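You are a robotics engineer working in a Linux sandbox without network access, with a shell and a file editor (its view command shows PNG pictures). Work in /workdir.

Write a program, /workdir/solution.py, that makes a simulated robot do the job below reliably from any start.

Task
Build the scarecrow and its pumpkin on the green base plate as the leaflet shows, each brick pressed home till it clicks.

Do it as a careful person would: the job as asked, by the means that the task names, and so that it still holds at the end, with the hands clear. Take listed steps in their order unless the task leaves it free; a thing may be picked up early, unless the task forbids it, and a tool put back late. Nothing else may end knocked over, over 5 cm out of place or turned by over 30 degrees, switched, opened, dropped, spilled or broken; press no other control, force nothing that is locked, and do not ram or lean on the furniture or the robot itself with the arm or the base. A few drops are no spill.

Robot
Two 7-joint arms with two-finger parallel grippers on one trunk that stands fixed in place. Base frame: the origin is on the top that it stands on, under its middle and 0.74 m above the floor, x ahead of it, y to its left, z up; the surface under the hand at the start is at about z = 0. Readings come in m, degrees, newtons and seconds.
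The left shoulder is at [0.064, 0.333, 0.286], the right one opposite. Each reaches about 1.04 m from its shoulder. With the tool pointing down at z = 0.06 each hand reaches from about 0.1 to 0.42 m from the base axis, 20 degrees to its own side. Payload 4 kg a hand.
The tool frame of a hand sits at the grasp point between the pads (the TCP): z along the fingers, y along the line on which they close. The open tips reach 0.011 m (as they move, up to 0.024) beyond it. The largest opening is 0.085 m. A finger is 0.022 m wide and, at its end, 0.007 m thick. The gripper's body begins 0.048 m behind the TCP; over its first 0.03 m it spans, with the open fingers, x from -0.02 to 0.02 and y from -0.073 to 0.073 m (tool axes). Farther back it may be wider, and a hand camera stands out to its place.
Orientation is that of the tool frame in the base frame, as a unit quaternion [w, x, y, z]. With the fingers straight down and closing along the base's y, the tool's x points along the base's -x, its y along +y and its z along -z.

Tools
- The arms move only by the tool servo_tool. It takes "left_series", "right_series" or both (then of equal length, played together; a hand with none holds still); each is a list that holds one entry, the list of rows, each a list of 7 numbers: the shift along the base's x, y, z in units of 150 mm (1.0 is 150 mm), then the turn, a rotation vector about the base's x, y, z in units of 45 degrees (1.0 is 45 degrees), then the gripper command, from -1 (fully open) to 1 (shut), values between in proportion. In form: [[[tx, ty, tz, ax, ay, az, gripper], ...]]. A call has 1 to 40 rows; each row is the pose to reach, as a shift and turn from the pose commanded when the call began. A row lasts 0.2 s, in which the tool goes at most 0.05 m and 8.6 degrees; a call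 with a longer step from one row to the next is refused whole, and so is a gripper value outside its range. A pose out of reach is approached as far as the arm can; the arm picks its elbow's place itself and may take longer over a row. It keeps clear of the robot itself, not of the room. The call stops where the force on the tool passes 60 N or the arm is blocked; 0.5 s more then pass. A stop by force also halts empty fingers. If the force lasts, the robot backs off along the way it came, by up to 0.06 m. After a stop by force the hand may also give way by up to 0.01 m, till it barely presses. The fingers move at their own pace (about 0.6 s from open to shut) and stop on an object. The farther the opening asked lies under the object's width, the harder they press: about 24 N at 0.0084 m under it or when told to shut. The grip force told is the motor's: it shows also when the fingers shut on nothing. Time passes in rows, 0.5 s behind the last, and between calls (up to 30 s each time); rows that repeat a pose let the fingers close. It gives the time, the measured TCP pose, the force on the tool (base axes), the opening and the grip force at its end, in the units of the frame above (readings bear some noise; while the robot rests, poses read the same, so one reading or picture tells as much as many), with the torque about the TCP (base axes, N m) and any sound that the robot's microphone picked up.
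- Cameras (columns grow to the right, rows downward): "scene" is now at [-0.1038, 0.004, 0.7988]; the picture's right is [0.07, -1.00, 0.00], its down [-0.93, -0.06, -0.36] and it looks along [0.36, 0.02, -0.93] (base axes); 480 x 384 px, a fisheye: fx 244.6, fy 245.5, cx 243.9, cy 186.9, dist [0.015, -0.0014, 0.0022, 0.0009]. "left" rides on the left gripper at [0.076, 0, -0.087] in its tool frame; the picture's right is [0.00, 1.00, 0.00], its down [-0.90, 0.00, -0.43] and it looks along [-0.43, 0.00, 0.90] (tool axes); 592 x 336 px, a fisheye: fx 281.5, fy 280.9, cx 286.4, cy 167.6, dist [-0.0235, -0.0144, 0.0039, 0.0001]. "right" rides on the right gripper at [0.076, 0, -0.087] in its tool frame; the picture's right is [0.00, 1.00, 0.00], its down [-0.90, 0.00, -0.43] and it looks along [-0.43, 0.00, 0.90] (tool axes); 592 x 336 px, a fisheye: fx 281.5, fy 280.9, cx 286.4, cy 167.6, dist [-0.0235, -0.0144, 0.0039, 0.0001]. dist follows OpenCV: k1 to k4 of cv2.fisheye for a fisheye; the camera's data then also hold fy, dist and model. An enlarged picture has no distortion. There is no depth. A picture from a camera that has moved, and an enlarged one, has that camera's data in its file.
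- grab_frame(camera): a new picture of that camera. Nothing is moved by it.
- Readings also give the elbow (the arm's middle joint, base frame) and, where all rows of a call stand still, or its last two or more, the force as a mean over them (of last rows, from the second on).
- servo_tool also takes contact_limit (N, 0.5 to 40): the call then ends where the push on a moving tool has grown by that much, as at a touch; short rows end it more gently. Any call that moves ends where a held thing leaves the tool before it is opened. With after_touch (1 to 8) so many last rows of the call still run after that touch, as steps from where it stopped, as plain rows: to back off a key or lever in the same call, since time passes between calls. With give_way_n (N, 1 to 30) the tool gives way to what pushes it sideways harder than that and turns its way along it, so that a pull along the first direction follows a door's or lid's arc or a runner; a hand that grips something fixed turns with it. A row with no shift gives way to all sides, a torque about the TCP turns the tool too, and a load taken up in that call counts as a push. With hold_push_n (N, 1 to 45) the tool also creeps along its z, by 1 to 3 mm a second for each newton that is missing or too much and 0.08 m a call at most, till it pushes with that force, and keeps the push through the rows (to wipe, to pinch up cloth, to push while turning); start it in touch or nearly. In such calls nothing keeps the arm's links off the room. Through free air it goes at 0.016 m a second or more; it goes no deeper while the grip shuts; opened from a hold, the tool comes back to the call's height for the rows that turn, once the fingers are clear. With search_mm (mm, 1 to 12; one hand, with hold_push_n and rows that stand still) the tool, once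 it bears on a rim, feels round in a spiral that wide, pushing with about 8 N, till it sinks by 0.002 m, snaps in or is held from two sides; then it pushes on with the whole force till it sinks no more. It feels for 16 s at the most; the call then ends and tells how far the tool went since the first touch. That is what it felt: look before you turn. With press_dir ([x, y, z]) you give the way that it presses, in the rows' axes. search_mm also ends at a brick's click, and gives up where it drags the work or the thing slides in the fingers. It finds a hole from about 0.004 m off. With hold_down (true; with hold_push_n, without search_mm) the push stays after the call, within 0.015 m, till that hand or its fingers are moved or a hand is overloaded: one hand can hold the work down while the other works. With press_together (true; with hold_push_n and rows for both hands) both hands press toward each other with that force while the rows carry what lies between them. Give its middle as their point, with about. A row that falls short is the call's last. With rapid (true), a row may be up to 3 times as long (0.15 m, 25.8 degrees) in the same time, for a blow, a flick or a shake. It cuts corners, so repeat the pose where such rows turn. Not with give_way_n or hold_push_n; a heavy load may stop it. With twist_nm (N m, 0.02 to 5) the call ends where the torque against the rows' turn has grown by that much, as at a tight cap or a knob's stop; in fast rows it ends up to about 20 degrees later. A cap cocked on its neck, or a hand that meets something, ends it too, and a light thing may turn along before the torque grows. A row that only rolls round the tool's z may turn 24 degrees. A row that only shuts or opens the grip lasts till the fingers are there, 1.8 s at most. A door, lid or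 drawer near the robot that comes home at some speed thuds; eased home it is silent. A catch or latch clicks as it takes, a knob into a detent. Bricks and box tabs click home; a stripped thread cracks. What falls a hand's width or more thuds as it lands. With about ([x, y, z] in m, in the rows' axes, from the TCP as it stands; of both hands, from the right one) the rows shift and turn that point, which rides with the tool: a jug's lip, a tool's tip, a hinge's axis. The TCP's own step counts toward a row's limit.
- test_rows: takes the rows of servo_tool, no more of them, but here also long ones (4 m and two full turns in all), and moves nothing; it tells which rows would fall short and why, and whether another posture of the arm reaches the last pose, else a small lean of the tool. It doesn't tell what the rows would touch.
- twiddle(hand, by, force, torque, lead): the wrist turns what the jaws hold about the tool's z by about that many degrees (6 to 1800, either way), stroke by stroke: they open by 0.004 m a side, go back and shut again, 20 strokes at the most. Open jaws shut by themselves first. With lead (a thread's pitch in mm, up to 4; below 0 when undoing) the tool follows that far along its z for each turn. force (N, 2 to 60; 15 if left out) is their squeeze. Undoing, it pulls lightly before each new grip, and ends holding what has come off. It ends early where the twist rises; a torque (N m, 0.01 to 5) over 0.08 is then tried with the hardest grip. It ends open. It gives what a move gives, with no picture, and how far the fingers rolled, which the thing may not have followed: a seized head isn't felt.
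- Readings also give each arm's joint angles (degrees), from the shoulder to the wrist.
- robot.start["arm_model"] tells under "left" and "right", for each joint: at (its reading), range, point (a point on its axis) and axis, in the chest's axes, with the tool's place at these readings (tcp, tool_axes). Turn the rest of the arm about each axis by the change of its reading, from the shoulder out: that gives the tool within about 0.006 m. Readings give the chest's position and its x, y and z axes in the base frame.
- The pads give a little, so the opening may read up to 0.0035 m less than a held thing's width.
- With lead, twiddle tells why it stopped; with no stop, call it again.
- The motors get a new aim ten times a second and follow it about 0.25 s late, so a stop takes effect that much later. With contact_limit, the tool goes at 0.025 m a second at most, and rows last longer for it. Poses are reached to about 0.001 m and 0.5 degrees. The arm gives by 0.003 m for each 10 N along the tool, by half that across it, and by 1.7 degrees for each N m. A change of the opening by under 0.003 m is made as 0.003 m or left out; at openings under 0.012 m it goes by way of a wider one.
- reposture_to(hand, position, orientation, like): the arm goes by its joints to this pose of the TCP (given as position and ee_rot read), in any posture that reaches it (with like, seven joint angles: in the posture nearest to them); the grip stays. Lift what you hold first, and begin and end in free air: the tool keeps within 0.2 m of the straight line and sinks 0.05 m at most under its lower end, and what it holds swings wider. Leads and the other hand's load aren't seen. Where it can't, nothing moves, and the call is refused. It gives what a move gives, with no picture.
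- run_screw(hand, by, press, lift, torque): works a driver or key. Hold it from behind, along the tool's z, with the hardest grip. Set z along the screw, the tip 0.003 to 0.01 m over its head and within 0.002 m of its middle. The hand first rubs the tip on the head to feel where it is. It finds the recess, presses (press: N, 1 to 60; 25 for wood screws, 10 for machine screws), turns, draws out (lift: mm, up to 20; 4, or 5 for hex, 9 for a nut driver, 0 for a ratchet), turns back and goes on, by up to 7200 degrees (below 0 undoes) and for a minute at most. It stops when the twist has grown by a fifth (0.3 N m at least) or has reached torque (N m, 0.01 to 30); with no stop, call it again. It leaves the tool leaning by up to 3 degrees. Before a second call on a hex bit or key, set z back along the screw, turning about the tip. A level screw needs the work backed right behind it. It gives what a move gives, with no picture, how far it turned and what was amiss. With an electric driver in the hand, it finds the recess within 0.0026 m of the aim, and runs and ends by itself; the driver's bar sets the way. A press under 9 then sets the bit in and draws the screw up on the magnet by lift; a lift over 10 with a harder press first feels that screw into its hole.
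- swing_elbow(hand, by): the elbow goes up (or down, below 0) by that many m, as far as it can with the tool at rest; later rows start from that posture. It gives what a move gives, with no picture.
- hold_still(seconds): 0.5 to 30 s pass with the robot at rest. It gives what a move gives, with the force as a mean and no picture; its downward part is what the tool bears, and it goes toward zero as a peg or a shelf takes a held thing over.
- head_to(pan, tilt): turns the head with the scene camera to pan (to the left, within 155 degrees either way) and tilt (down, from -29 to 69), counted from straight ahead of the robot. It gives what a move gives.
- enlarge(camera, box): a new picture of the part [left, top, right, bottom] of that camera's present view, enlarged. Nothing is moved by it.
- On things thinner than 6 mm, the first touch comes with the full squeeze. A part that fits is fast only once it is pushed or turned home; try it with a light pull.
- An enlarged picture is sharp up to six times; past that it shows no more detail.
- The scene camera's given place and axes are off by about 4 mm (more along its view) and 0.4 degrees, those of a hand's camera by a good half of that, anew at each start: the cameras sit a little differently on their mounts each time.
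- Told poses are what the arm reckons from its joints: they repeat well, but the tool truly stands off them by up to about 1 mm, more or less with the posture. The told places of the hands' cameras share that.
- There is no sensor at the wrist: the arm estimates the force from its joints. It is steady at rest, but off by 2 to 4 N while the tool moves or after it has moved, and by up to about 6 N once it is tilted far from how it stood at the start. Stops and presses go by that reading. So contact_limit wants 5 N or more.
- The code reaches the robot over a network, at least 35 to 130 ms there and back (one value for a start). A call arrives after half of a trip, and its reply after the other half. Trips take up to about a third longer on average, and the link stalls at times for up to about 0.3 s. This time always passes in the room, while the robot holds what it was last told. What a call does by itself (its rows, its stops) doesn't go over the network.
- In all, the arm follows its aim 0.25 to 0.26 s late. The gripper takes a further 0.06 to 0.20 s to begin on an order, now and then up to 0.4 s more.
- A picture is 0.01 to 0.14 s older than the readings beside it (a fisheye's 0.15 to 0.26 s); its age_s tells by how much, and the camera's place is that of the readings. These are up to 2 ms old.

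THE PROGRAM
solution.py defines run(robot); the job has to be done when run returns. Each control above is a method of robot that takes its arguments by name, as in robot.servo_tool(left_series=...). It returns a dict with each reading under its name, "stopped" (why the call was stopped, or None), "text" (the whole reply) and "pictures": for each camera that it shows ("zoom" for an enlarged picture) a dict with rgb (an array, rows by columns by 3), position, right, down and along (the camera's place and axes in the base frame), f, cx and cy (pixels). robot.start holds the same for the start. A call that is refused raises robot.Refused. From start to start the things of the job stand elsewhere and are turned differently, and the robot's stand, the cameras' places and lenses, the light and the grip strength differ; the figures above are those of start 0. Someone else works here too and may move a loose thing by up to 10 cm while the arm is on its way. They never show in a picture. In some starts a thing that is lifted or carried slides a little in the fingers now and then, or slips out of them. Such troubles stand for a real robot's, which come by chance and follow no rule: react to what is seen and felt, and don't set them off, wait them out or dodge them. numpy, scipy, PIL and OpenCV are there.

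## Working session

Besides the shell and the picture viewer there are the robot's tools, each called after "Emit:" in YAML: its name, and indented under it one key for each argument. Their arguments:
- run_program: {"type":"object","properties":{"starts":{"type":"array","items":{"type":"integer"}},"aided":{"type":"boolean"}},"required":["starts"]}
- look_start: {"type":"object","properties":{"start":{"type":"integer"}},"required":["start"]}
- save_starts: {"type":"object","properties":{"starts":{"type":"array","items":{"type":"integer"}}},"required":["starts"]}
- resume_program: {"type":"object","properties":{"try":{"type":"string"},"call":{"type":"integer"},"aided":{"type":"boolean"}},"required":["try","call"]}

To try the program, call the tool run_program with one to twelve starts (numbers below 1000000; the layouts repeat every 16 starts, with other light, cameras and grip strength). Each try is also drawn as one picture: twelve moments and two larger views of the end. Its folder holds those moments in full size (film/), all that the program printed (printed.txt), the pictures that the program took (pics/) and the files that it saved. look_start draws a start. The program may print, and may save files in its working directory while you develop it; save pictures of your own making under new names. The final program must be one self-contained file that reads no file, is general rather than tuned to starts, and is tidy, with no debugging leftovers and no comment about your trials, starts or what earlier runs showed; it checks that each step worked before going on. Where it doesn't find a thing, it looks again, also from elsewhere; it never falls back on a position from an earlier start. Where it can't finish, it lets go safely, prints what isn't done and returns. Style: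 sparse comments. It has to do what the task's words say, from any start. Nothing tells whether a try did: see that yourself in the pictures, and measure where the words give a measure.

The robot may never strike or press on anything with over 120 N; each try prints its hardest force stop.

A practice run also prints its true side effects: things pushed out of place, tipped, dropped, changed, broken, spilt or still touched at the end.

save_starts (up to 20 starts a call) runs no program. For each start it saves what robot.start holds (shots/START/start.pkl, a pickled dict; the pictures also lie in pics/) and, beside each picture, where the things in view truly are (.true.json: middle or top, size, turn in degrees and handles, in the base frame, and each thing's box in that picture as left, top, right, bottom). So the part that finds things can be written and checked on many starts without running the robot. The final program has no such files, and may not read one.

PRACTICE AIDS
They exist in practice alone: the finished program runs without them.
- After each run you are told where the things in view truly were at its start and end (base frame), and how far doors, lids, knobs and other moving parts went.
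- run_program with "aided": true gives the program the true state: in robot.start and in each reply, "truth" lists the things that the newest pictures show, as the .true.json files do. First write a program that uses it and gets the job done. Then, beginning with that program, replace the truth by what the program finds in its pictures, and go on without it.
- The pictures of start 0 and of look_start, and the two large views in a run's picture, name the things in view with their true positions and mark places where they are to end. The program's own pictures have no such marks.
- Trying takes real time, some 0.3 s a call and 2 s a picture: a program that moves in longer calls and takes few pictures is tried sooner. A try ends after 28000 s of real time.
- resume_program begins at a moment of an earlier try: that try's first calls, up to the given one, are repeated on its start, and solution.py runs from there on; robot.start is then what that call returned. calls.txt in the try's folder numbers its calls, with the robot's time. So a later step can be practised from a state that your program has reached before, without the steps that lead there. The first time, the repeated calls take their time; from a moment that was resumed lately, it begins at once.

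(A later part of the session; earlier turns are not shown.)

Emit:
run_program:
  starts: [4004,4005,4006,4007,4008,4009,4010,4011,4012,4013,4014,4015]

```text
start 4004: the program ran to its end; ended at 714 s after 420 calls; force stops 0; side effects: none; picture: runs/068_start4004/film.png
truly, at the start (base frame, m): green base plate middle [0.359, -0.19, 0.014], turned 11.0 degrees; brown two-by-three brick middle [0.256, -0.543, 0.021], turned -93.0 degrees; brown two-by-three brick middle [0.043, -0.445, 0.012], turned 169.0 degrees; blue two-by-two brick middle [0.444, -0.065, 0.017], turned 131.0 degrees; blue two-by-two brick middle [0.348, 0.125, 0.012], turned -117.0 degrees; blue two-by-six brick middle [0.439, 0.022, 0.019], turned -130.0 degrees; red two-by-four brick middle [0.359, -0.457, 0.021], turned -168.0 degrees; red two-by-eight brick middle [0.31, -0.048, 0.021], turned 90.0 degrees; yellow two-by-two brick middle [0.397, -0.289, 0.021], turned -82.0 degrees; yellow two-by-two brick middle [0.206, 0.022, 0.017], turned 89.0 degrees; orange round brick middle [0.227, 0.105, 0.016], turned 117.0 degrees; black two-by-four building plate middle [0.308, -0.542, 0.014], turned 89.0 degrees; black two-by-two brick middle [0.187, -0.403, 0.012], turned -50.0 degrees; orange round brick middle [0.154, -0.079, 0.012], turned 175.0 degrees; scarecrow leaflet middle [0.612, -0.138, 0.133], turned -94.0 degrees; orange t-shirt middle [0.317, -0.742, 0.033], its own corners (two of the hem, then the upper outer ends) [[0.262, -0.773, 0.006], [0.273, -0.707, 0.006], [0.298, -0.658, 0.008], [0.345, -0.766, 0.005]], the middle of its top edge [0.317, -0.68, 0.031], 21% lying open
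truly, at the end (base frame, m): green base plate middle [0.359, -0.189, 0.014], turned 11.0 degrees; brown two-by-three brick middle [0.392, -0.19, 0.027], turned -79.0 degrees; brown two-by-three brick middle [0.329, -0.203, 0.027], turned -79.0 degrees; blue two-by-two brick middle [0.394, -0.198, 0.046], turned 101.0 degrees; blue two-by-two brick middle [0.331, -0.211, 0.046], turned -79.0 degrees; blue two-by-six brick middle [0.362, -0.205, 0.066], turned -169.0 degrees; red two-by-four brick middle [0.362, -0.205, 0.085], turned -169.0 degrees; red two-by-eight brick middle [0.362, -0.205, 0.104], turned 11.0 degrees; yellow two-by-two brick middle [0.409, -0.195, 0.123], turned -79.0 degrees; yellow two-by-two brick middle [0.315, -0.214, 0.123], turned 101.0 degrees; orange round brick middle [0.353, -0.158, 0.027], turned -78.0 degrees; black two-by-four building plate middle [0.362, -0.205, 0.136], turned 11.0 degrees; black two-by-two brick middle [0.362, -0.205, 0.149], turned -79.0 degrees

start 4005: the program ran to its end; ended at 653 s after 403 calls; force stops 0; side effects: none; picture: runs/068_start4005/film.png
truly, at the start (base frame, m): green base plate middle [0.333, -0.207, 0.014], turned 120.0 degrees; brown two-by-three brick middle [0.211, -0.529, 0.019], turned -164.0 degrees; brown two-by-three brick middle [0.087, -0.426, 0.012], turned -38.0 degrees; blue two-by-two brick middle [0.44, 0.001, 0.018], turned -37.0 degrees; blue two-by-two brick middle [0.292, 0.083, 0.021], turned -85.0 degrees; blue two-by-six brick middle [0.385, 0.106, 0.019], turned -14.0 degrees; red two-by-four brick middle [0.311, -0.38, 0.021], turned 87.0 degrees; red two-by-eight brick middle [0.31, -0.048, 0.021], turned 90.0 degrees; yellow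 two-by-two brick middle [0.465, -0.286, 0.012], turned -16.0 degrees; yellow two-by-two brick middle [0.218, 0.129, 0.012], turned -94.0 degrees; orange round brick middle [0.231, 0.077, 0.021], turned -14.0 degrees; black two-by-four building plate middle [0.365, -0.465, 0.014], turned -78.0 degrees; black two-by-two brick middle [0.214, -0.444, 0.019], turned 59.0 degrees; orange round brick middle [0.133, -0.037, 0.012], turned -43.0 degrees; brick play board middle [0.325, -0.23, 0.005], turned -90.0 degrees; scarecrow leaflet middle [0.619, -0.188, 0.133], turned -92.0 degrees
truly, at the end (base frame, m): green base plate middle [0.333, -0.206, 0.014], turned 120.0 degrees; brown two-by-three brick middle [0.342, -0.238, 0.027], turned -150.0 degrees; brown two-by-three brick middle [0.31, -0.182, 0.027], turned 30.0 degrees; blue two-by-two brick middle [0.303, -0.186, 0.046], turned -60.0 degrees; blue two-by-two brick middle [0.335, -0.242, 0.046], turned -60.0 degrees; blue two-by-six brick middle [0.319, -0.214, 0.066], turned -60.0 degrees; red two-by-four brick middle [0.319, -0.214, 0.085], turned 120.0 degrees; red two-by-eight brick middle [0.319, -0.214, 0.104], turned 120.0 degrees; yellow two-by-two brick middle [0.295, -0.172, 0.123], turned -60.0 degrees; yellow two-by-two brick middle [0.343, -0.256, 0.123], turned -60.0 degrees; orange round brick middle [0.361, -0.19, 0.027], turned -60.0 degrees; black two-by-four building plate middle [0.319, -0.214, 0.136], turned -60.0 degrees; black two-by-two brick middle [0.319, -0.214, 0.149], turned 30.0 degrees; orange round brick middle [0.319, -0.214, 0.123], turned -60.0 degrees

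start 4006: the program ran to its end; ended at 749 s after 454 calls; force stops 0; side effects: none; picture: runs/068_start4006/film.png
truly, at the start (base frame, m): green base plate middle [0.302, -0.267, 0.014], turned -25.0 degrees; brown two-by-three brick middle [0.137, -0.464, 0.012], turned -155.0 degrees; brown two-by-three brick middle [0.213, -0.397, 0.019], turned 163.0 degrees; blue two-by-two brick middle [0.458, 0.016, 0.012], turned -106.0 degrees; blue two-by-two brick middle [0.315, 0.128, 0.012], turned 167.0 degrees; blue two-by-six brick middle [0.433, -0.087, 0.02], turned -140.0 degrees; red two-by-four brick middle [0.375, -0.401, 0.021], turned 101.0 degrees; red two-by-eight brick middle [0.31, -0.048, 0.021], turned 90.0 degrees; yellow two-by-two brick middle [0.437, -0.163, 0.019], turned 15.0 degrees; yellow two-by-two brick middle [0.253, 0.062, 0.021], turned 48.0 degrees; orange round brick middle [0.081, -0.069, 0.012], turned -104.0 degrees; black two-by-four building plate middle [0.327, -0.553, 0.014], turned -57.0 degrees; black two-by-two brick middle [0.246, -0.573, 0.017], turned 155.0 degrees; orange round brick middle [0.105, 0.001, 0.012], turned 153.0 degrees; scarecrow leaflet middle [0.598, -0.208, 0.133], turned -92.0 degrees; brick play board middle [0.325, -0.23, 0.005], turned -90.0 degrees
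truly, at the end (base frame, m): green base plate middle [0.299, -0.269, 0.014], turned -25.0 degrees; brown two-by-three brick middle [0.325, -0.29, 0.027], turned -115.0 degrees; brown two-by-three brick middle [0.267, -0.263, 0.027], turned -115.0 degrees; blue two-by-two brick middle [0.321, -0.297, 0.046], turned -115.0 degrees; blue two-by-two brick middle [0.263, -0.27, 0.046], turned 155.0 degrees; blue two-by-six brick middle [0.292, -0.284, 0.066], turned 155.0 degrees; red two-by-four brick middle [0.292, -0.284, 0.085], turned 155.0 degrees; red two-by-eight brick middle [0.292, -0.284, 0.104], turned 155.0 degrees; yellow two-by-two brick middle [0.249, -0.263, 0.123], turned -115.0 degrees; yellow two-by-two brick middle [0.336, -0.304, 0.123], turned 65.0 degrees; orange round brick middle [0.313, -0.24, 0.027], turned -25.0 degrees; black two-by-four building plate middle [0.292, -0.284, 0.136], turned -25.0 degrees; black two-by-two brick middle [0.292, -0.284, 0.149], turned 155.0 degrees; orange round brick middle [0.292, -0.284, 0.123], turned 155.0 degrees

start 4007: the program ran to its end; ended at 700 s after 442 calls; force stops 0; side effects: none; picture: runs/068_start4007/film.png
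truly, at the start (base frame, m): green base plate middle [0.354, -0.147, 0.014], turned 83.0 degrees; brown two-by-three brick middle [0.116, -0.443, 0.012], turned 102.0 degrees; brown two-by-three brick middle [0.156, -0.294, 0.012], turned -163.0 degrees; blue two-by-two brick middle [0.374, 0.011, 0.021], turned 64.0 degrees; blue two-by-two brick middle [0.46, 0.04, 0.012], turned -2.0 degrees; blue two-by-six brick middle [0.383, 0.226, 0.018], turned 87.0 degrees; red two-by-four brick middle [0.313, -0.331, 0.021], turned -93.0 degrees; red two-by-eight brick middle [0.31, 0.052, 0.021], turned 90.0 degrees; yellow two-by-two brick middle [0.448, -0.07, 0.017], turned -140.0 degrees; yellow two-by-two brick middle [0.092, 0.167, 0.012], turned 131.0 degrees; orange round brick middle [0.126, 0.031, 0.012], turned -12.0 degrees; black two-by-four building plate middle [0.391, -0.375, 0.014], turned -91.0 degrees; black two-by-two brick middle [0.26, -0.311, 0.021], turned -159.0 degrees; orange round brick middle [0.206, 0.052, 0.016], turned -86.0 degrees; brick play board middle [0.325, -0.13, 0.005], turned -90.0 degrees; scarecrow leaflet middle [0.603, -0.087, 0.133], turned -92.0 degrees
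truly, at the end (base frame, m): green base plate middle [0.355, -0.147, 0.014], turned 82.0 degrees; brown two-by-three brick middle [0.352, -0.114, 0.027], turned 172.0 degrees; brown two-by-three brick middle [0.343, -0.178, 0.027], turned 172.0 degrees; blue two-by-two brick middle [0.344, -0.113, 0.046], turned 82.0 degrees; blue two-by-two brick middle [0.335, -0.177, 0.046], turned -8.0 degrees; blue two-by-six brick middle [0.34, -0.145, 0.066], turned 82.0 degrees; red two-by-four brick middle [0.34, -0.145, 0.085], turned -98.0 degrees; red two-by-eight brick middle [0.34, -0.145, 0.104], turned 82.0 degrees; yellow two-by-two brick middle [0.346, -0.097, 0.123], turned -98.0 degrees; yellow two-by-two brick middle [0.333, -0.193, 0.123], turned 172.0 degrees; orange round brick middle [0.387, -0.152, 0.027], turned -8.0 degrees; black two-by-four building plate middle [0.339, -0.145, 0.136], turned -98.0 degrees; black two-by-two brick middle [0.339, -0.145, 0.149], turned 172.0 degrees; orange round brick middle [0.339, -0.145, 0.123], turned -98.0 degrees

start 4008: the program ran to its end; ended at 815 s after 523 calls; force stops 0; side effects: none; picture: runs/068_start4008/film.png
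truly, at the start (base frame, m): green base plate middle [0.402, -0.08, 0.014], turned -2.0 degrees; brown two-by-three brick middle [0.728, -0.146, 0.017], turned -93.0 degrees; brown two-by-three brick middle [0.579, -0.21, 0.012], turned -16.0 degrees; blue two-by-two brick middle [0.225, 0.076, 0.021], turned 172.0 degrees; blue two-by-two brick middle [0.079, 0.103, 0.016], turned 135.0 degrees; blue two-by-six brick middle [0.13, 0.032, 0.021], turned 178.0 degrees; red two-by-four brick middle [0.684, 0.025, 0.021], turned -1.0 degrees; red two-by-eight brick middle [0.215, -0.038, 0.021], turned -179.0 degrees; yellow two-by-two brick middle [0.381, 0.059, 0.021], turned -72.0 degrees; yellow two-by-two brick middle [0.149, -0.281, 0.012], turned 71.0 degrees; orange round brick middle [0.073, -0.094, 0.021], turned -147.0 degrees; black two-by-four building plate middle [0.558, -0.062, 0.014], turned 169.0 degrees; black two-by-two brick middle [0.547, -0.124, 0.021], turned 178.0 degrees; orange round brick middle [0.181, -0.16, 0.012], turned -30.0 degrees; scarecrow leaflet middle [0.368, 0.234, 0.133], turned 2.0 degrees; brick play board middle [0.397, -0.023, 0.005], turned 0.0 degrees
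truly, at the end (base frame, m): green base plate middle [0.404, -0.078, 0.014], turned -2.0 degrees; brown two-by-three brick middle [0.371, -0.085, 0.027], turned -92.0 degrees; brown two-by-three brick middle [0.435, -0.088, 0.027], turned -92.0 degrees; blue two-by-two brick middle [0.435, -0.096, 0.046], turned 178.0 degrees; blue two-by-two brick middle [0.371, -0.093, 0.046], turned 178.0 degrees; blue two-by-six brick middle [0.403, -0.094, 0.066], turned 178.0 degrees; red two-by-four brick middle [0.403, -0.095, 0.085], turned -3.0 degrees; red two-by-eight brick middle [0.403, -0.095, 0.104], turned 177.0 degrees; yellow two-by-two brick middle [0.451, -0.097, 0.123], turned -92.0 degrees; yellow two-by-two brick middle [0.355, -0.093, 0.123], turned 88.0 degrees; orange round brick middle [0.405, -0.046, 0.027], turned -3.0 degrees; black two-by-four building plate middle [0.403, -0.095, 0.136], turned 178.0 degrees; black two-by-two brick middle [0.403, -0.095, 0.149], turned 178.0 degrees; orange round brick middle [0.403, -0.095, 0.123], turned -93.0 degrees

start 4009: the program ran to its end; ended at 958 s after 533 calls; force stops 0; side effects: none; picture: runs/068_start4009/film.png
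truly, at the start (base frame, m): green base plate middle [0.348, -0.233, 0.014], turned -153.0 degrees; brown two-by-three brick middle [0.188, -0.426, 0.012], turned -109.0 degrees; brown two-by-three brick middle [0.091, -0.477, 0.012], turned 172.0 degrees; blue two-by-two brick middle [0.456, -0.055, 0.012], turned -166.0 degrees; blue two-by-two brick middle [0.369, -0.054, 0.021], turned 131.0 degrees; blue two-by-six brick middle [0.405, 0.113, 0.018], turned -28.0 degrees; red two-by-four brick middle [0.386, -0.537, 0.021], turned -119.0 degrees; red two-by-eight brick middle [0.31, -0.048, 0.021], turned 90.0 degrees; yellow two-by-two brick middle [0.379, -0.362, 0.021], turned 92.0 degrees; yellow two-by-two brick middle [0.102, -0.049, 0.012], turned -72.0 degrees; orange round brick middle [0.188, 0.111, 0.012], turned 164.0 degrees; black two-by-four building plate middle [0.291, -0.506, 0.014], turned -156.0 degrees; black two-by-two brick middle [0.207, -0.559, 0.012], turned -69.0 degrees; orange round brick middle [0.189, 0.033, 0.012], turned 86.0 degrees; orange t-shirt middle [0.317, -0.742, 0.033], its own corners (two of the hem, then the upper outer ends) [[0.262, -0.773, 0.006], [0.273, -0.707, 0.006], [0.298, -0.658, 0.008], [0.344, -0.766, 0.005]], the middle of its top edge [0.317, -0.68, 0.031], 21% lying open; small laundry bin middle [0.305, -0.735, 0.038], turned -90.0 degrees
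truly, at the end (base frame, m): green base plate middle [0.348, -0.233, 0.014], turned -152.0 degrees; brown two-by-three brick middle [0.38, -0.225, 0.027], turned -62.0 degrees; brown two-by-three brick middle [0.323, -0.256, 0.027], turned -62.0 degrees; blue two-by-two brick middle [0.327, -0.263, 0.046], turned -152.0 degrees; blue two-by-two brick middle [0.383, -0.232, 0.046], turned 118.0 degrees; blue two-by-six brick middle [0.355, -0.247, 0.066], turned 28.0 degrees; red two-by-four brick middle [0.355, -0.247, 0.085], turned -152.0 degrees; red two-by-eight brick middle [0.355, -0.247, 0.104], turned 28.0 degrees; yellow two-by-two brick middle [0.397, -0.224, 0.123], turned 118.0 degrees; yellow two-by-two brick middle [0.313, -0.27, 0.123], turned -62.0 degrees; orange round brick middle [0.333, -0.205, 0.027], turned 29.0 degrees; black two-by-four building plate middle [0.355, -0.247, 0.136], turned -152.0 degrees; black two-by-two brick middle [0.355, -0.247, 0.149], turned 29.0 degrees; orange round brick middle [0.355, -0.247, 0.123], turned 118.0 degrees

start 4010: the program ran to its end; ended at 714 s after 449 calls; force stops 0; side effects: none; picture: runs/068_start4010/film.png
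truly, at the start (base frame, m): green base plate middle [0.283, -0.216, 0.014], turned 108.0 degrees; brown two-by-three brick middle [0.185, -0.564, 0.012], turned -2.0 degrees; brown two-by-three brick middle [0.074, -0.446, 0.012], turned 41.0 degrees; blue two-by-two brick middle [0.46, 0.067, 0.012], turned -30.0 degrees; blue two-by-two brick middle [0.338, 0.118, 0.017], turned -130.0 degrees; blue two-by-six brick middle [0.389, -0.002, 0.021], turned -100.0 degrees; red two-by-four brick middle [0.409, -0.45, 0.021], turned -41.0 degrees; red two-by-eight brick middle [0.31, -0.048, 0.021], turned 90.0 degrees; yellow two-by-two brick middle [0.406, -0.251, 0.021], turned -136.0 degrees; yellow two-by-two brick middle [0.256, 0.111, 0.017], turned -169.0 degrees; orange round brick middle [0.196, 0.101, 0.012], turned -105.0 degrees; black two-by-four building plate middle [0.397, -0.375, 0.014], turned -153.0 degrees; black two-by-two brick middle [0.186, -0.387, 0.012], turned -33.0 degrees; orange round brick middle [0.138, -0.02, 0.012], turned -110.0 degrees; scarecrow leaflet middle [0.568, -0.23, 0.133], turned -89.0 degrees; orange t-shirt middle [0.317, -0.742, 0.033], its own corners (two of the hem, then the upper outer ends) [[0.262, -0.773, 0.006], [0.273, -0.707, 0.006], [0.298, -0.658, 0.008], [0.344, -0.766, 0.005]], the middle of its top edge [0.317, -0.68, 0.031], 21% lying open
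truly, at the end (base frame, m): green base plate middle [0.283, -0.217, 0.014], turned 108.0 degrees; brown two-by-three brick middle [0.286, -0.25, 0.027], turned -162.0 degrees; brown two-by-three brick middle [0.266, -0.189, 0.027], turned -162.0 degrees; blue two-by-two brick middle [0.278, -0.252, 0.046], turned 18.0 degrees; blue two-by-two brick middle [0.258, -0.191, 0.046], turned -72.0 degrees; blue two-by-six brick middle [0.268, -0.222, 0.066], turned -72.0 degrees; red two-by-four brick middle [0.268, -0.222, 0.085], turned -72.0 degrees; red two-by-eight brick middle [0.268, -0.222, 0.104], turned 108.0 degrees; yellow two-by-two brick middle [0.253, -0.176, 0.123], turned -162.0 degrees; yellow two-by-two brick middle [0.283, -0.267, 0.123], turned -162.0 degrees; orange round brick middle [0.314, -0.207, 0.027], turned -72.0 degrees; black two-by-four building plate middle [0.268, -0.221, 0.136], turned -72.0 degrees; black two-by-two brick middle [0.268, -0.221, 0.149], turned -72.0 degrees; orange round brick middle [0.268, -0.222, 0.123], turned -162.0 degrees

start 4011: the program ran to its end; ended at 936 s after 536 calls; force stops 0; side effects: none; picture: runs/068_start4011/film.png
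truly, at the start (base frame, m): green base plate middle [0.314, -0.255, 0.014], turned -48.0 degrees; brown two-by-three brick middle [0.114, -0.406, 0.012], turned 177.0 degrees; brown two-by-three brick middle [0.262, -0.448, 0.021], turned 180.0 degrees; blue two-by-two brick middle [0.31, 0.073, 0.021], turned -32.0 degrees; blue two-by-two brick middle [0.411, 0.13, 0.012], turned 3.0 degrees; blue two-by-six brick middle [0.411, 0.027, 0.021], turned -107.0 degrees; red two-by-four brick middle [0.412, -0.439, 0.021], turned 115.0 degrees; red two-by-eight brick middle [0.31, -0.048, 0.021], turned 90.0 degrees; yellow two-by-two brick middle [0.46, -0.245, 0.012], turned -123.0 degrees; yellow two-by-two brick middle [0.165, 0.036, 0.012], turned -86.0 degrees; orange round brick middle [0.226, -0.032, 0.021], turned 24.0 degrees; black two-by-four building plate middle [0.314, -0.529, 0.014], turned -62.0 degrees; black two-by-two brick middle [0.186, -0.571, 0.012], turned 136.0 degrees; orange round brick middle [0.109, -0.048, 0.012], turned 144.0 degrees; brick play board middle [0.325, -0.23, 0.005], turned -90.0 degrees; scarecrow leaflet middle [0.611, -0.199, 0.133], turned -91.0 degrees
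truly, at the end (base frame, m): green base plate middle [0.312, -0.254, 0.014], turned -47.0 degrees; brown two-by-three brick middle [0.284, -0.236, 0.027], turned -137.0 degrees; brown two-by-three brick middle [0.328, -0.283, 0.027], turned -137.0 degrees; blue two-by-two brick middle [0.322, -0.289, 0.046], turned -47.0 degrees; blue two-by-two brick middle [0.278, -0.242, 0.046], turned 43.0 degrees; blue two-by-six brick middle [0.3, -0.265, 0.066], turned -47.0 degrees; red two-by-four brick middle [0.3, -0.265, 0.085], turned 133.0 degrees; red two-by-eight brick middle [0.3, -0.265, 0.104], turned 133.0 degrees; yellow two-by-two brick middle [0.267, -0.23, 0.123], turned -137.0 degrees; yellow two-by-two brick middle [0.333, -0.3, 0.123], turned -47.0 degrees; orange round brick middle [0.3, -0.265, 0.123], turned 43.0 degrees; black two-by-four building plate middle [0.3, -0.265, 0.136], turned -47.0 degrees; black two-by-two brick middle [0.3, -0.265, 0.149], turned 133.0 degrees; orange round brick middle [0.335, -0.232, 0.027], turned 43.0 degrees

start 4012: the program ran to its end; ended at 820 s after 482 calls; force stops 0; side effects: none; picture: runs/068_start4012/film.png
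truly, at the start (base frame, m): green base plate middle [0.327, -0.212, 0.014], turned 104.0 degrees; brown two-by-three brick middle [0.104, -0.445, 0.012], turned 96.0 degrees; brown two-by-three brick middle [0.262, -0.413, 0.021], turned -82.0 degrees; blue two-by-two brick middle [0.387, -0.026, 0.021], turned -175.0 degrees; blue two-by-two brick middle [0.462, 0.074, 0.012], turned -7.0 degrees; blue two-by-six brick middle [0.358, 0.063, 0.021], turned 1.0 degrees; red two-by-four brick middle [0.391, -0.408, 0.021], turned 68.0 degrees; red two-by-eight brick middle [0.31, -0.048, 0.021], turned 90.0 degrees; yellow two-by-two brick middle [0.447, -0.215, 0.017], turned -134.0 degrees; yellow two-by-two brick middle [0.19, 0.053, 0.012], turned -170.0 degrees; orange round brick middle [0.192, -0.073, 0.012], turned 120.0 degrees; black two-by-four building plate middle [0.339, -0.559, 0.014], turned 26.0 degrees; black two-by-two brick middle [0.188, -0.415, 0.012], turned 59.0 degrees; orange round brick middle [0.262, 0.115, 0.016], turned 160.0 degrees; scarecrow leaflet middle [0.617, -0.233, 0.133], turned -88.0 degrees; orange t-shirt middle [0.317, -0.742, 0.033], its own corners (two of the hem, then the upper outer ends) [[0.262, -0.773, 0.006], [0.273, -0.707, 0.006], [0.298, -0.658, 0.008], [0.344, -0.766, 0.005]], the middle of its top edge [0.317, -0.68, 0.031], 21% lying open
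truly, at the end (base frame, m): green base plate middle [0.327, -0.213, 0.014], turned 104.0 degrees; brown two-by-three brick middle [0.312, -0.183, 0.027], turned -166.0 degrees; brown two-by-three brick middle [0.327, -0.246, 0.027], turned 14.0 degrees; blue two-by-two brick middle [0.32, -0.247, 0.046], turned -166.0 degrees; blue two-by-two brick middle [0.304, -0.185, 0.046], turned 14.0 degrees; blue two-by-six brick middle [0.312, -0.216, 0.066], turned -76.0 degrees; red two-by-four brick middle [0.312, -0.216, 0.085], turned 104.0 degrees; red two-by-eight brick middle [0.312, -0.216, 0.104], turned 104.0 degrees; yellow two-by-two brick middle [0.3, -0.17, 0.123], turned -166.0 degrees; yellow two-by-two brick middle [0.324, -0.263, 0.123], turned -166.0 degrees; orange round brick middle [0.312, -0.216, 0.123], turned 104.0 degrees; black two-by-four building plate middle [0.312, -0.216, 0.136], turned 104.0 degrees; black two-by-two brick middle [0.312, -0.216, 0.149], turned 104.0 degrees; orange round brick middle [0.358, -0.205, 0.027], turned -166.0 degrees

start 4013: the program ran to its end; ended at 784 s after 493 calls; force stops 0; side effects: none; picture: runs/068_start4013/film.png
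truly, at the start (base frame, m): green base plate middle [0.475, -0.003, 0.014], turned -121.0 degrees; brown two-by-three brick middle [0.625, -0.218, 0.012], turned -174.0 degrees; brown two-by-three brick middle [0.699, -0.22, 0.012], turned -42.0 degrees; blue two-by-two brick middle [0.27, 0.04, 0.021], turned 52.0 degrees; blue two-by-two brick middle [0.247, 0.11, 0.012], turned 39.0 degrees; blue two-by-six brick middle [0.121, -0.02, 0.017], turned -51.0 degrees; red two-by-four brick middle [0.675, -0.078, 0.021], turned 11.0 degrees; red two-by-eight brick middle [0.298, -0.04, 0.021], turned -180.0 degrees; yellow two-by-two brick middle [0.599, -0.05, 0.021], turned -133.0 degrees; yellow two-by-two brick middle [0.185, -0.256, 0.012], turned -48.0 degrees; orange round brick middle [0.12, -0.133, 0.012], turned -128.0 degrees; black two-by-four building plate middle [0.718, 0.077, 0.014], turned 179.0 degrees; black two-by-two brick middle [0.83, -0.119, 0.012], turned -114.0 degrees; orange round brick middle [0.218, -0.19, 0.012], turned -157.0 degrees; scarecrow leaflet middle [0.426, 0.289, 0.133], turned 1.0 degrees; brick play board middle [0.48, -0.025, 0.005], turned 0.0 degrees
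truly, at the end (base frame, m): green base plate middle [0.475, -0.004, 0.014], turned -121.0 degrees; brown two-by-three brick middle [0.465, -0.036, 0.027], turned 149.0 degrees; brown two-by-three brick middle [0.498, 0.019, 0.027], turned -31.0 degrees; blue two-by-two brick middle [0.505, 0.015, 0.046], turned 59.0 degrees; blue two-by-two brick middle [0.472, -0.04, 0.046], turned 59.0 degrees; blue two-by-six brick middle [0.489, -0.012, 0.066], turned -121.0 degrees; red two-by-four brick middle [0.488, -0.012, 0.085], turned 59.0 degrees; red two-by-eight brick middle [0.488, -0.012, 0.104], turned -121.0 degrees; yellow two-by-two brick middle [0.513, 0.029, 0.123], turned -121.0 degrees; yellow two-by-two brick middle [0.464, -0.053, 0.123], turned -31.0 degrees; orange round brick middle [0.488, -0.012, 0.123], turned -121.0 degrees; black two-by-four building plate middle [0.488, -0.012, 0.136], turned -121.0 degrees; black two-by-two brick middle [0.488, -0.012, 0.149], turned -121.0 degrees; orange round brick middle [0.447, 0.012, 0.027], turned -31.0 degrees

start 4014: the program ran to its end; ended at 779 s after 484 calls; force stops 0; side effects: none; picture: runs/068_start4014/film.png
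truly, at the start (base frame, m): green base plate middle [0.369, 0.129, 0.014], turned -8.0 degrees; brown two-by-three brick middle [0.187, -0.129, 0.012], turned 158.0 degrees; brown two-by-three brick middle [0.124, -0.009, 0.012], turned 53.0 degrees; blue two-by-two brick middle [0.361, 0.373, 0.021], turned -131.0 degrees; blue two-by-two brick middle [0.455, 0.504, 0.012], turned -5.0 degrees; blue two-by-six brick middle [0.387, 0.477, 0.021], turned 96.0 degrees; red two-by-four brick middle [0.435, -0.03, 0.02], turned 8.0 degrees; red two-by-eight brick middle [0.31, 0.352, 0.021], turned 90.0 degrees; yellow two-by-two brick middle [0.401, 0.242, 0.021], turned 123.0 degrees; yellow two-by-two brick middle [0.186, 0.407, 0.012], turned 80.0 degrees; orange round brick middle [0.217, 0.498, 0.016], turned 40.0 degrees; black two-by-four building plate middle [0.328, -0.151, 0.014], turned 31.0 degrees; black two-by-two brick middle [0.26, -0.036, 0.021], turned -170.0 degrees; orange round brick middle [0.207, 0.318, 0.016], turned 133.0 degrees; scarecrow leaflet middle [0.594, 0.04, 0.133], turned -88.0 degrees; brick play board middle [0.325, 0.17, 0.005], turned -90.0 degrees
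truly, at the end (base frame, m): green base plate middle [0.37, 0.131, 0.014], turned -9.0 degrees; brown two-by-three brick middle [0.34, 0.143, 0.027], turned 81.0 degrees; brown two-by-three brick middle [0.403, 0.134, 0.027], turned 81.0 degrees; blue two-by-two brick middle [0.404, 0.142, 0.046], turned 171.0 degrees; blue two-by-two brick middle [0.341, 0.151, 0.046], turned -9.0 degrees; blue two-by-six brick middle [0.372, 0.147, 0.066], turned 171.0 degrees; red two-by-four brick middle [0.372, 0.146, 0.085], turned -9.0 degrees; red two-by-eight brick middle [0.372, 0.146, 0.104], turned 171.0 degrees; yellow two-by-two brick middle [0.325, 0.154, 0.123], turned 82.0 degrees; yellow two-by-two brick middle [0.42, 0.139, 0.123], turned 82.0 degrees; orange round brick middle [0.365, 0.099, 0.027], turned -99.0 degrees; black two-by-four building plate middle [0.372, 0.146, 0.136], turned -9.0 degrees; black two-by-two brick middle [0.372, 0.146, 0.149], turned 171.0 degrees; orange round brick middle [0.372, 0.146, 0.123], turned 171.0 degrees

start 4015: the program ran to its end; ended at 660 s after 417 calls; force stops 0; side effects: none; picture: runs/068_start4015/film.png
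truly, at the start (base frame, m): green base plate middle [0.332, -0.232, 0.014], turned 122.0 degrees; brown two-by-three brick middle [0.127, -0.459, 0.012], turned 112.0 degrees; brown two-by-three brick middle [0.245, -0.374, 0.021], turned 91.0 degrees; blue two-by-two brick middle [0.443, 0.11, 0.012], turned 47.0 degrees; blue two-by-two brick middle [0.455, -0.02, 0.012], turned -84.0 degrees; blue two-by-six brick middle [0.358, 0.082, 0.021], turned -46.0 degrees; red two-by-four brick middle [0.426, -0.44, 0.021], turned -112.0 degrees; red two-by-eight brick middle [0.31, -0.048, 0.021], turned 90.0 degrees; yellow two-by-two brick middle [0.32, -0.348, 0.021], turned 43.0 degrees; yellow two-by-two brick middle [0.224, 0.128, 0.012], turned 158.0 degrees; orange round brick middle [0.147, -0.081, 0.012], turned -134.0 degrees; black two-by-four building plate middle [0.309, -0.419, 0.014], turned -131.0 degrees; black two-by-two brick middle [0.223, -0.499, 0.021], turned -87.0 degrees; orange round brick middle [0.238, -0.003, 0.021], turned 141.0 degrees; orange t-shirt middle [0.317, -0.742, 0.033], its own corners (two of the hem, then the upper outer ends) [[0.262, -0.773, 0.006], [0.273, -0.707, 0.006], [0.298, -0.658, 0.008], [0.345, -0.766, 0.005]], the middle of its top edge [0.317, -0.68, 0.031], 21% lying open; small laundry bin middle [0.305, -0.735, 0.038], turned -90.0 degrees
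truly, at the end (base frame, m): green base plate middle [0.331, -0.232, 0.014], turned 123.0 degrees; brown two-by-three brick middle [0.307, -0.209, 0.027], turned -147.0 degrees; brown two-by-three brick middle [0.341, -0.263, 0.027], turned 33.0 degrees; blue two-by-two brick middle [0.335, -0.267, 0.046], turned 33.0 degrees; blue two-by-two brick middle [0.3, -0.214, 0.046], turned -57.0 degrees; blue two-by-six brick middle [0.317, -0.24, 0.066], turned -57.0 degrees; red two-by-four brick middle [0.317, -0.24, 0.085], turned -57.0 degrees; red two-by-eight brick middle [0.317, -0.24, 0.104], turned 123.0 degrees; yellow two-by-two brick middle [0.291, -0.2, 0.123], turned 33.0 degrees; yellow two-by-two brick middle [0.344, -0.28, 0.124], turned 123.0 degrees; orange round brick middle [0.357, -0.214, 0.027], turned -146.0 degrees; black two-by-four building plate middle [0.317, -0.24, 0.136], turned -57.0 degrees; black two-by-two brick middle [0.317, -0.24, 0.149], turned -57.0 degrees; orange round brick middle [0.317, -0.24, 0.123], turned 123.0 degrees
```

```bash
cd /workdir && cmp solution.py dev/final_3.py && echo same && python3 -m py_compile solution.py && wc -l solution.py && ls runs | tail -14 && for d in runs/068_*; do echo "$d calls=$(wc -l < $d/calls.txt) printed=$(wc -c < $d/printed.txt)"; done; ls runs/068_start4008; head -20 runs/068_start4008/calls.txt; grep -n "open(\|np.load\|imread\|pickle\|truth" solution.py
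```

```text
same
2442 solution.py
067_start3023
067_start3024
068_start4004
068_start4005
068_start4006
068_start4007
068_start4008
068_start4009
068_start4010
068_start4011
068_start4012
068_start4013
068_start4014
068_start4015
runs/068_start4004 calls=420 printed=0
runs/068_start4005 calls=403 printed=0
runs/068_start4006 calls=454 printed=0
runs/068_start4007 calls=442 printed=0
runs/068_start4008 calls=522 printed=0
runs/068_start4009 calls=533 printed=0
runs/068_start4010 calls=449 printed=0
runs/068_start4011 calls=536 printed=0
runs/068_start4012 calls=482 printed=0
runs/068_start4013 calls=493 printed=0
runs/068_start4014 calls=484 printed=0
runs/068_start4015 calls=416 printed=0
calls.txt
film
film.png
pics
printed.txt
solution.py
1 0.1 s test_rows
2 1.8 s servo_tool
3 11.7 s reposture_to
4 11.9 s test_rows
5 13.8 s servo_tool
6 22.8 s reposture_to
7 24.4 s head_to
8 24.5 s grab_frame
9 24.5 s enlarge
10 25.1 s enlarge
11 25.7 s enlarge
12 26.3 s enlarge
13 26.4 s enlarge
14 26.5 s enlarge
15 26.6 s enlarge
16 26.6 s enlarge
17 26.7 s enlarge
18 26.8 s enlarge
19 26.8 s enlarge
20 26.9 s enlarge
```

View /workdir/runs/068_start4008/film.png

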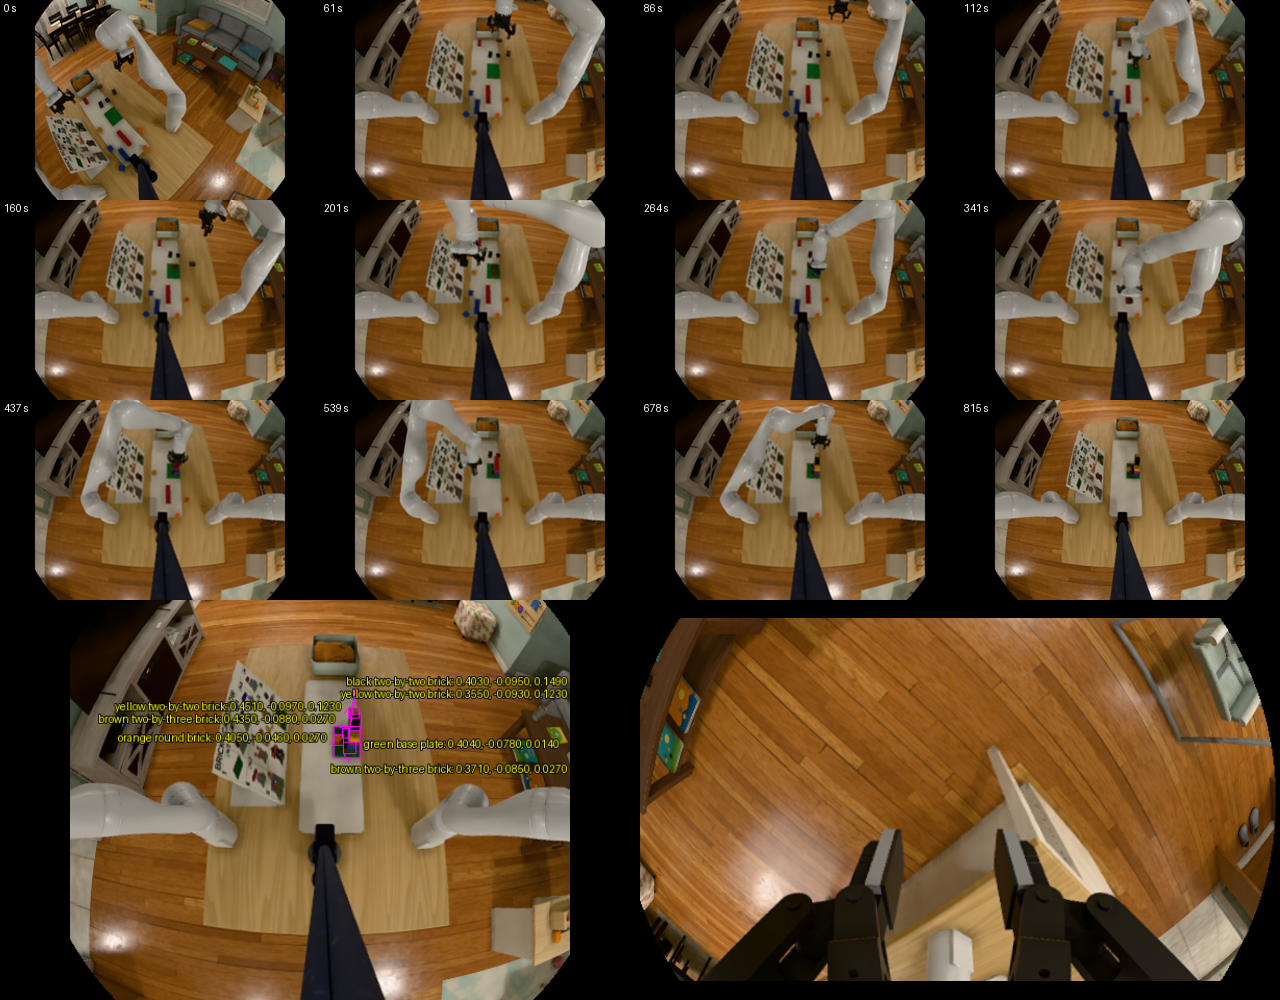

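View /workdir/runs/068_start4009/film.png

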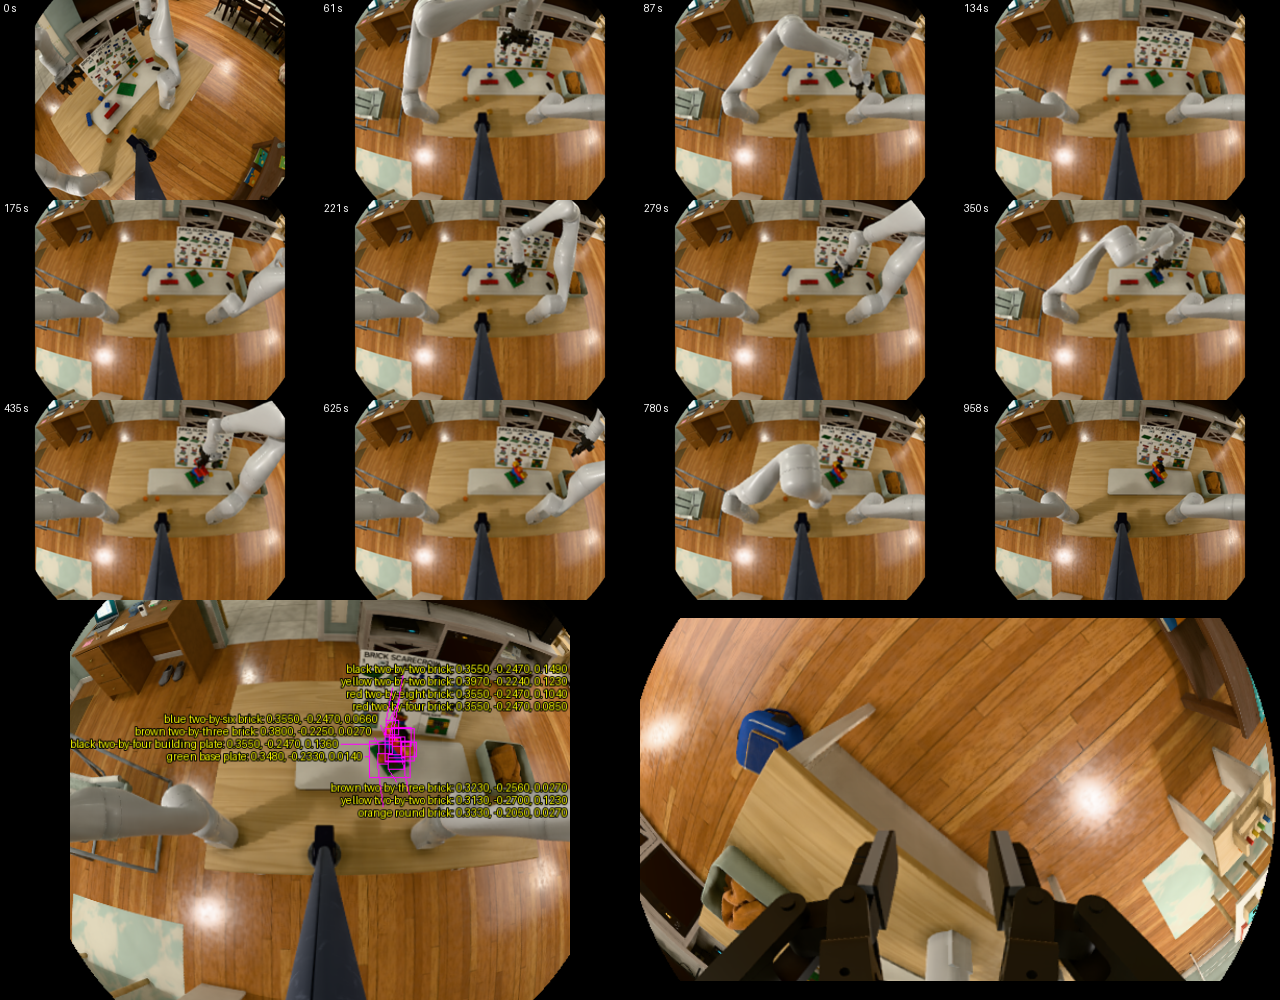

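View /workdir/runs/068_start4011/film.png

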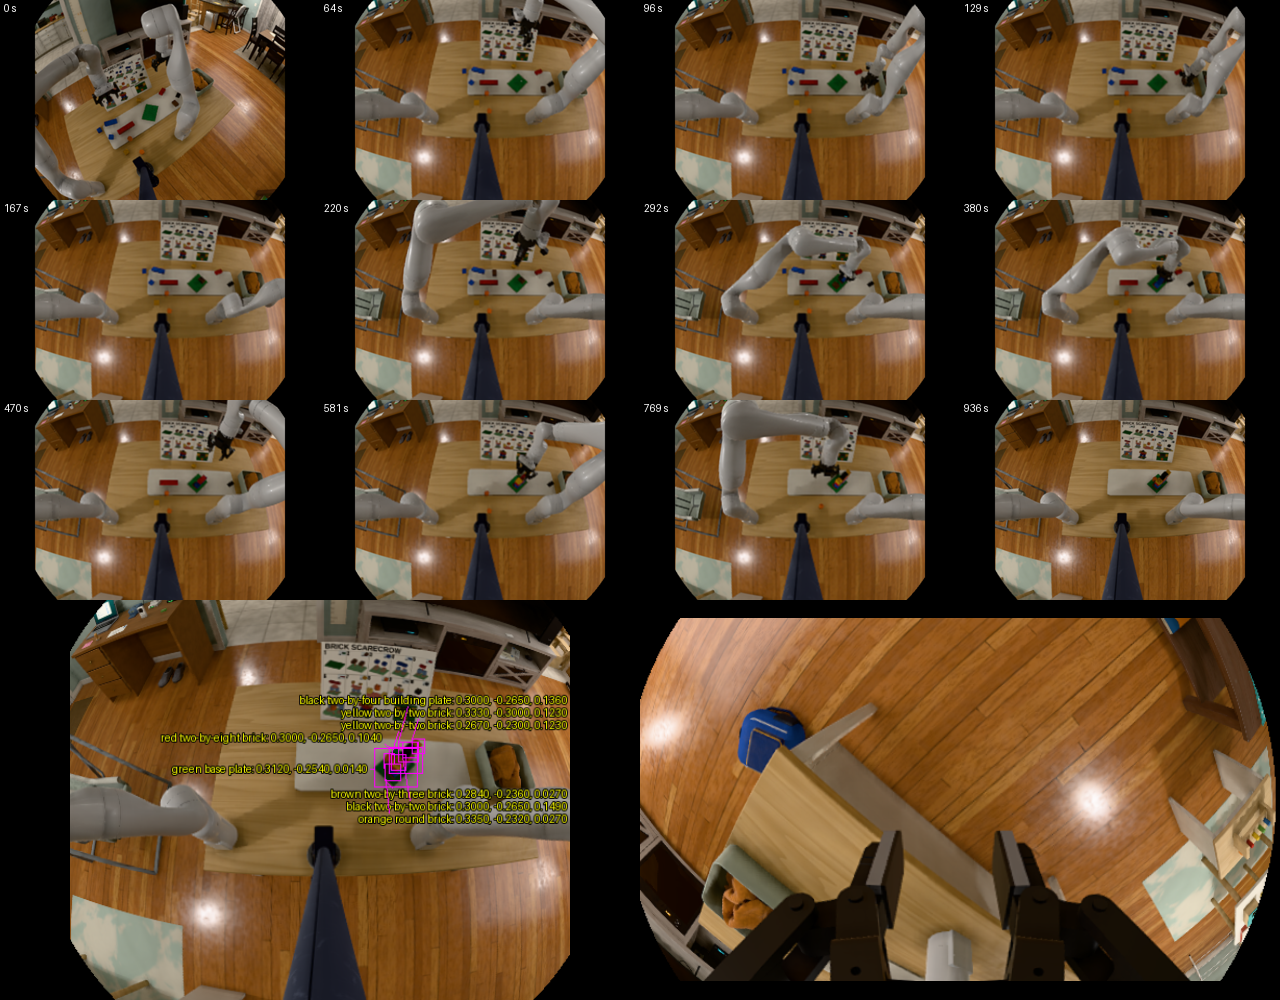

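```bash
cd /workdir && cmp solution.py dev/final_3.py && for d in runs/068_*; do cmp -s solution.py $d/solution.py && echo "$d same file"; done; grep -n "print(" solution.py
```

```text
runs/068_start4004 same file
runs/068_start4005 same file
runs/068_start4006 same file
runs/068_start4007 same file
runs/068_start4008 same file
runs/068_start4009 same file
runs/068_start4010 same file
runs/068_start4011 same file
runs/068_start4012 same file
runs/068_start4013 same file
runs/068_start4014 same file
runs/068_start4015 same file
2218:                print(f"No click was heard from the {step.name}, though the brick is felt to be quite down.")
2350:            print("A joint popped and did not click again when it was pressed.")
2441:        print(f"Not finished: {reason}. Still to be set: {left}.")
```

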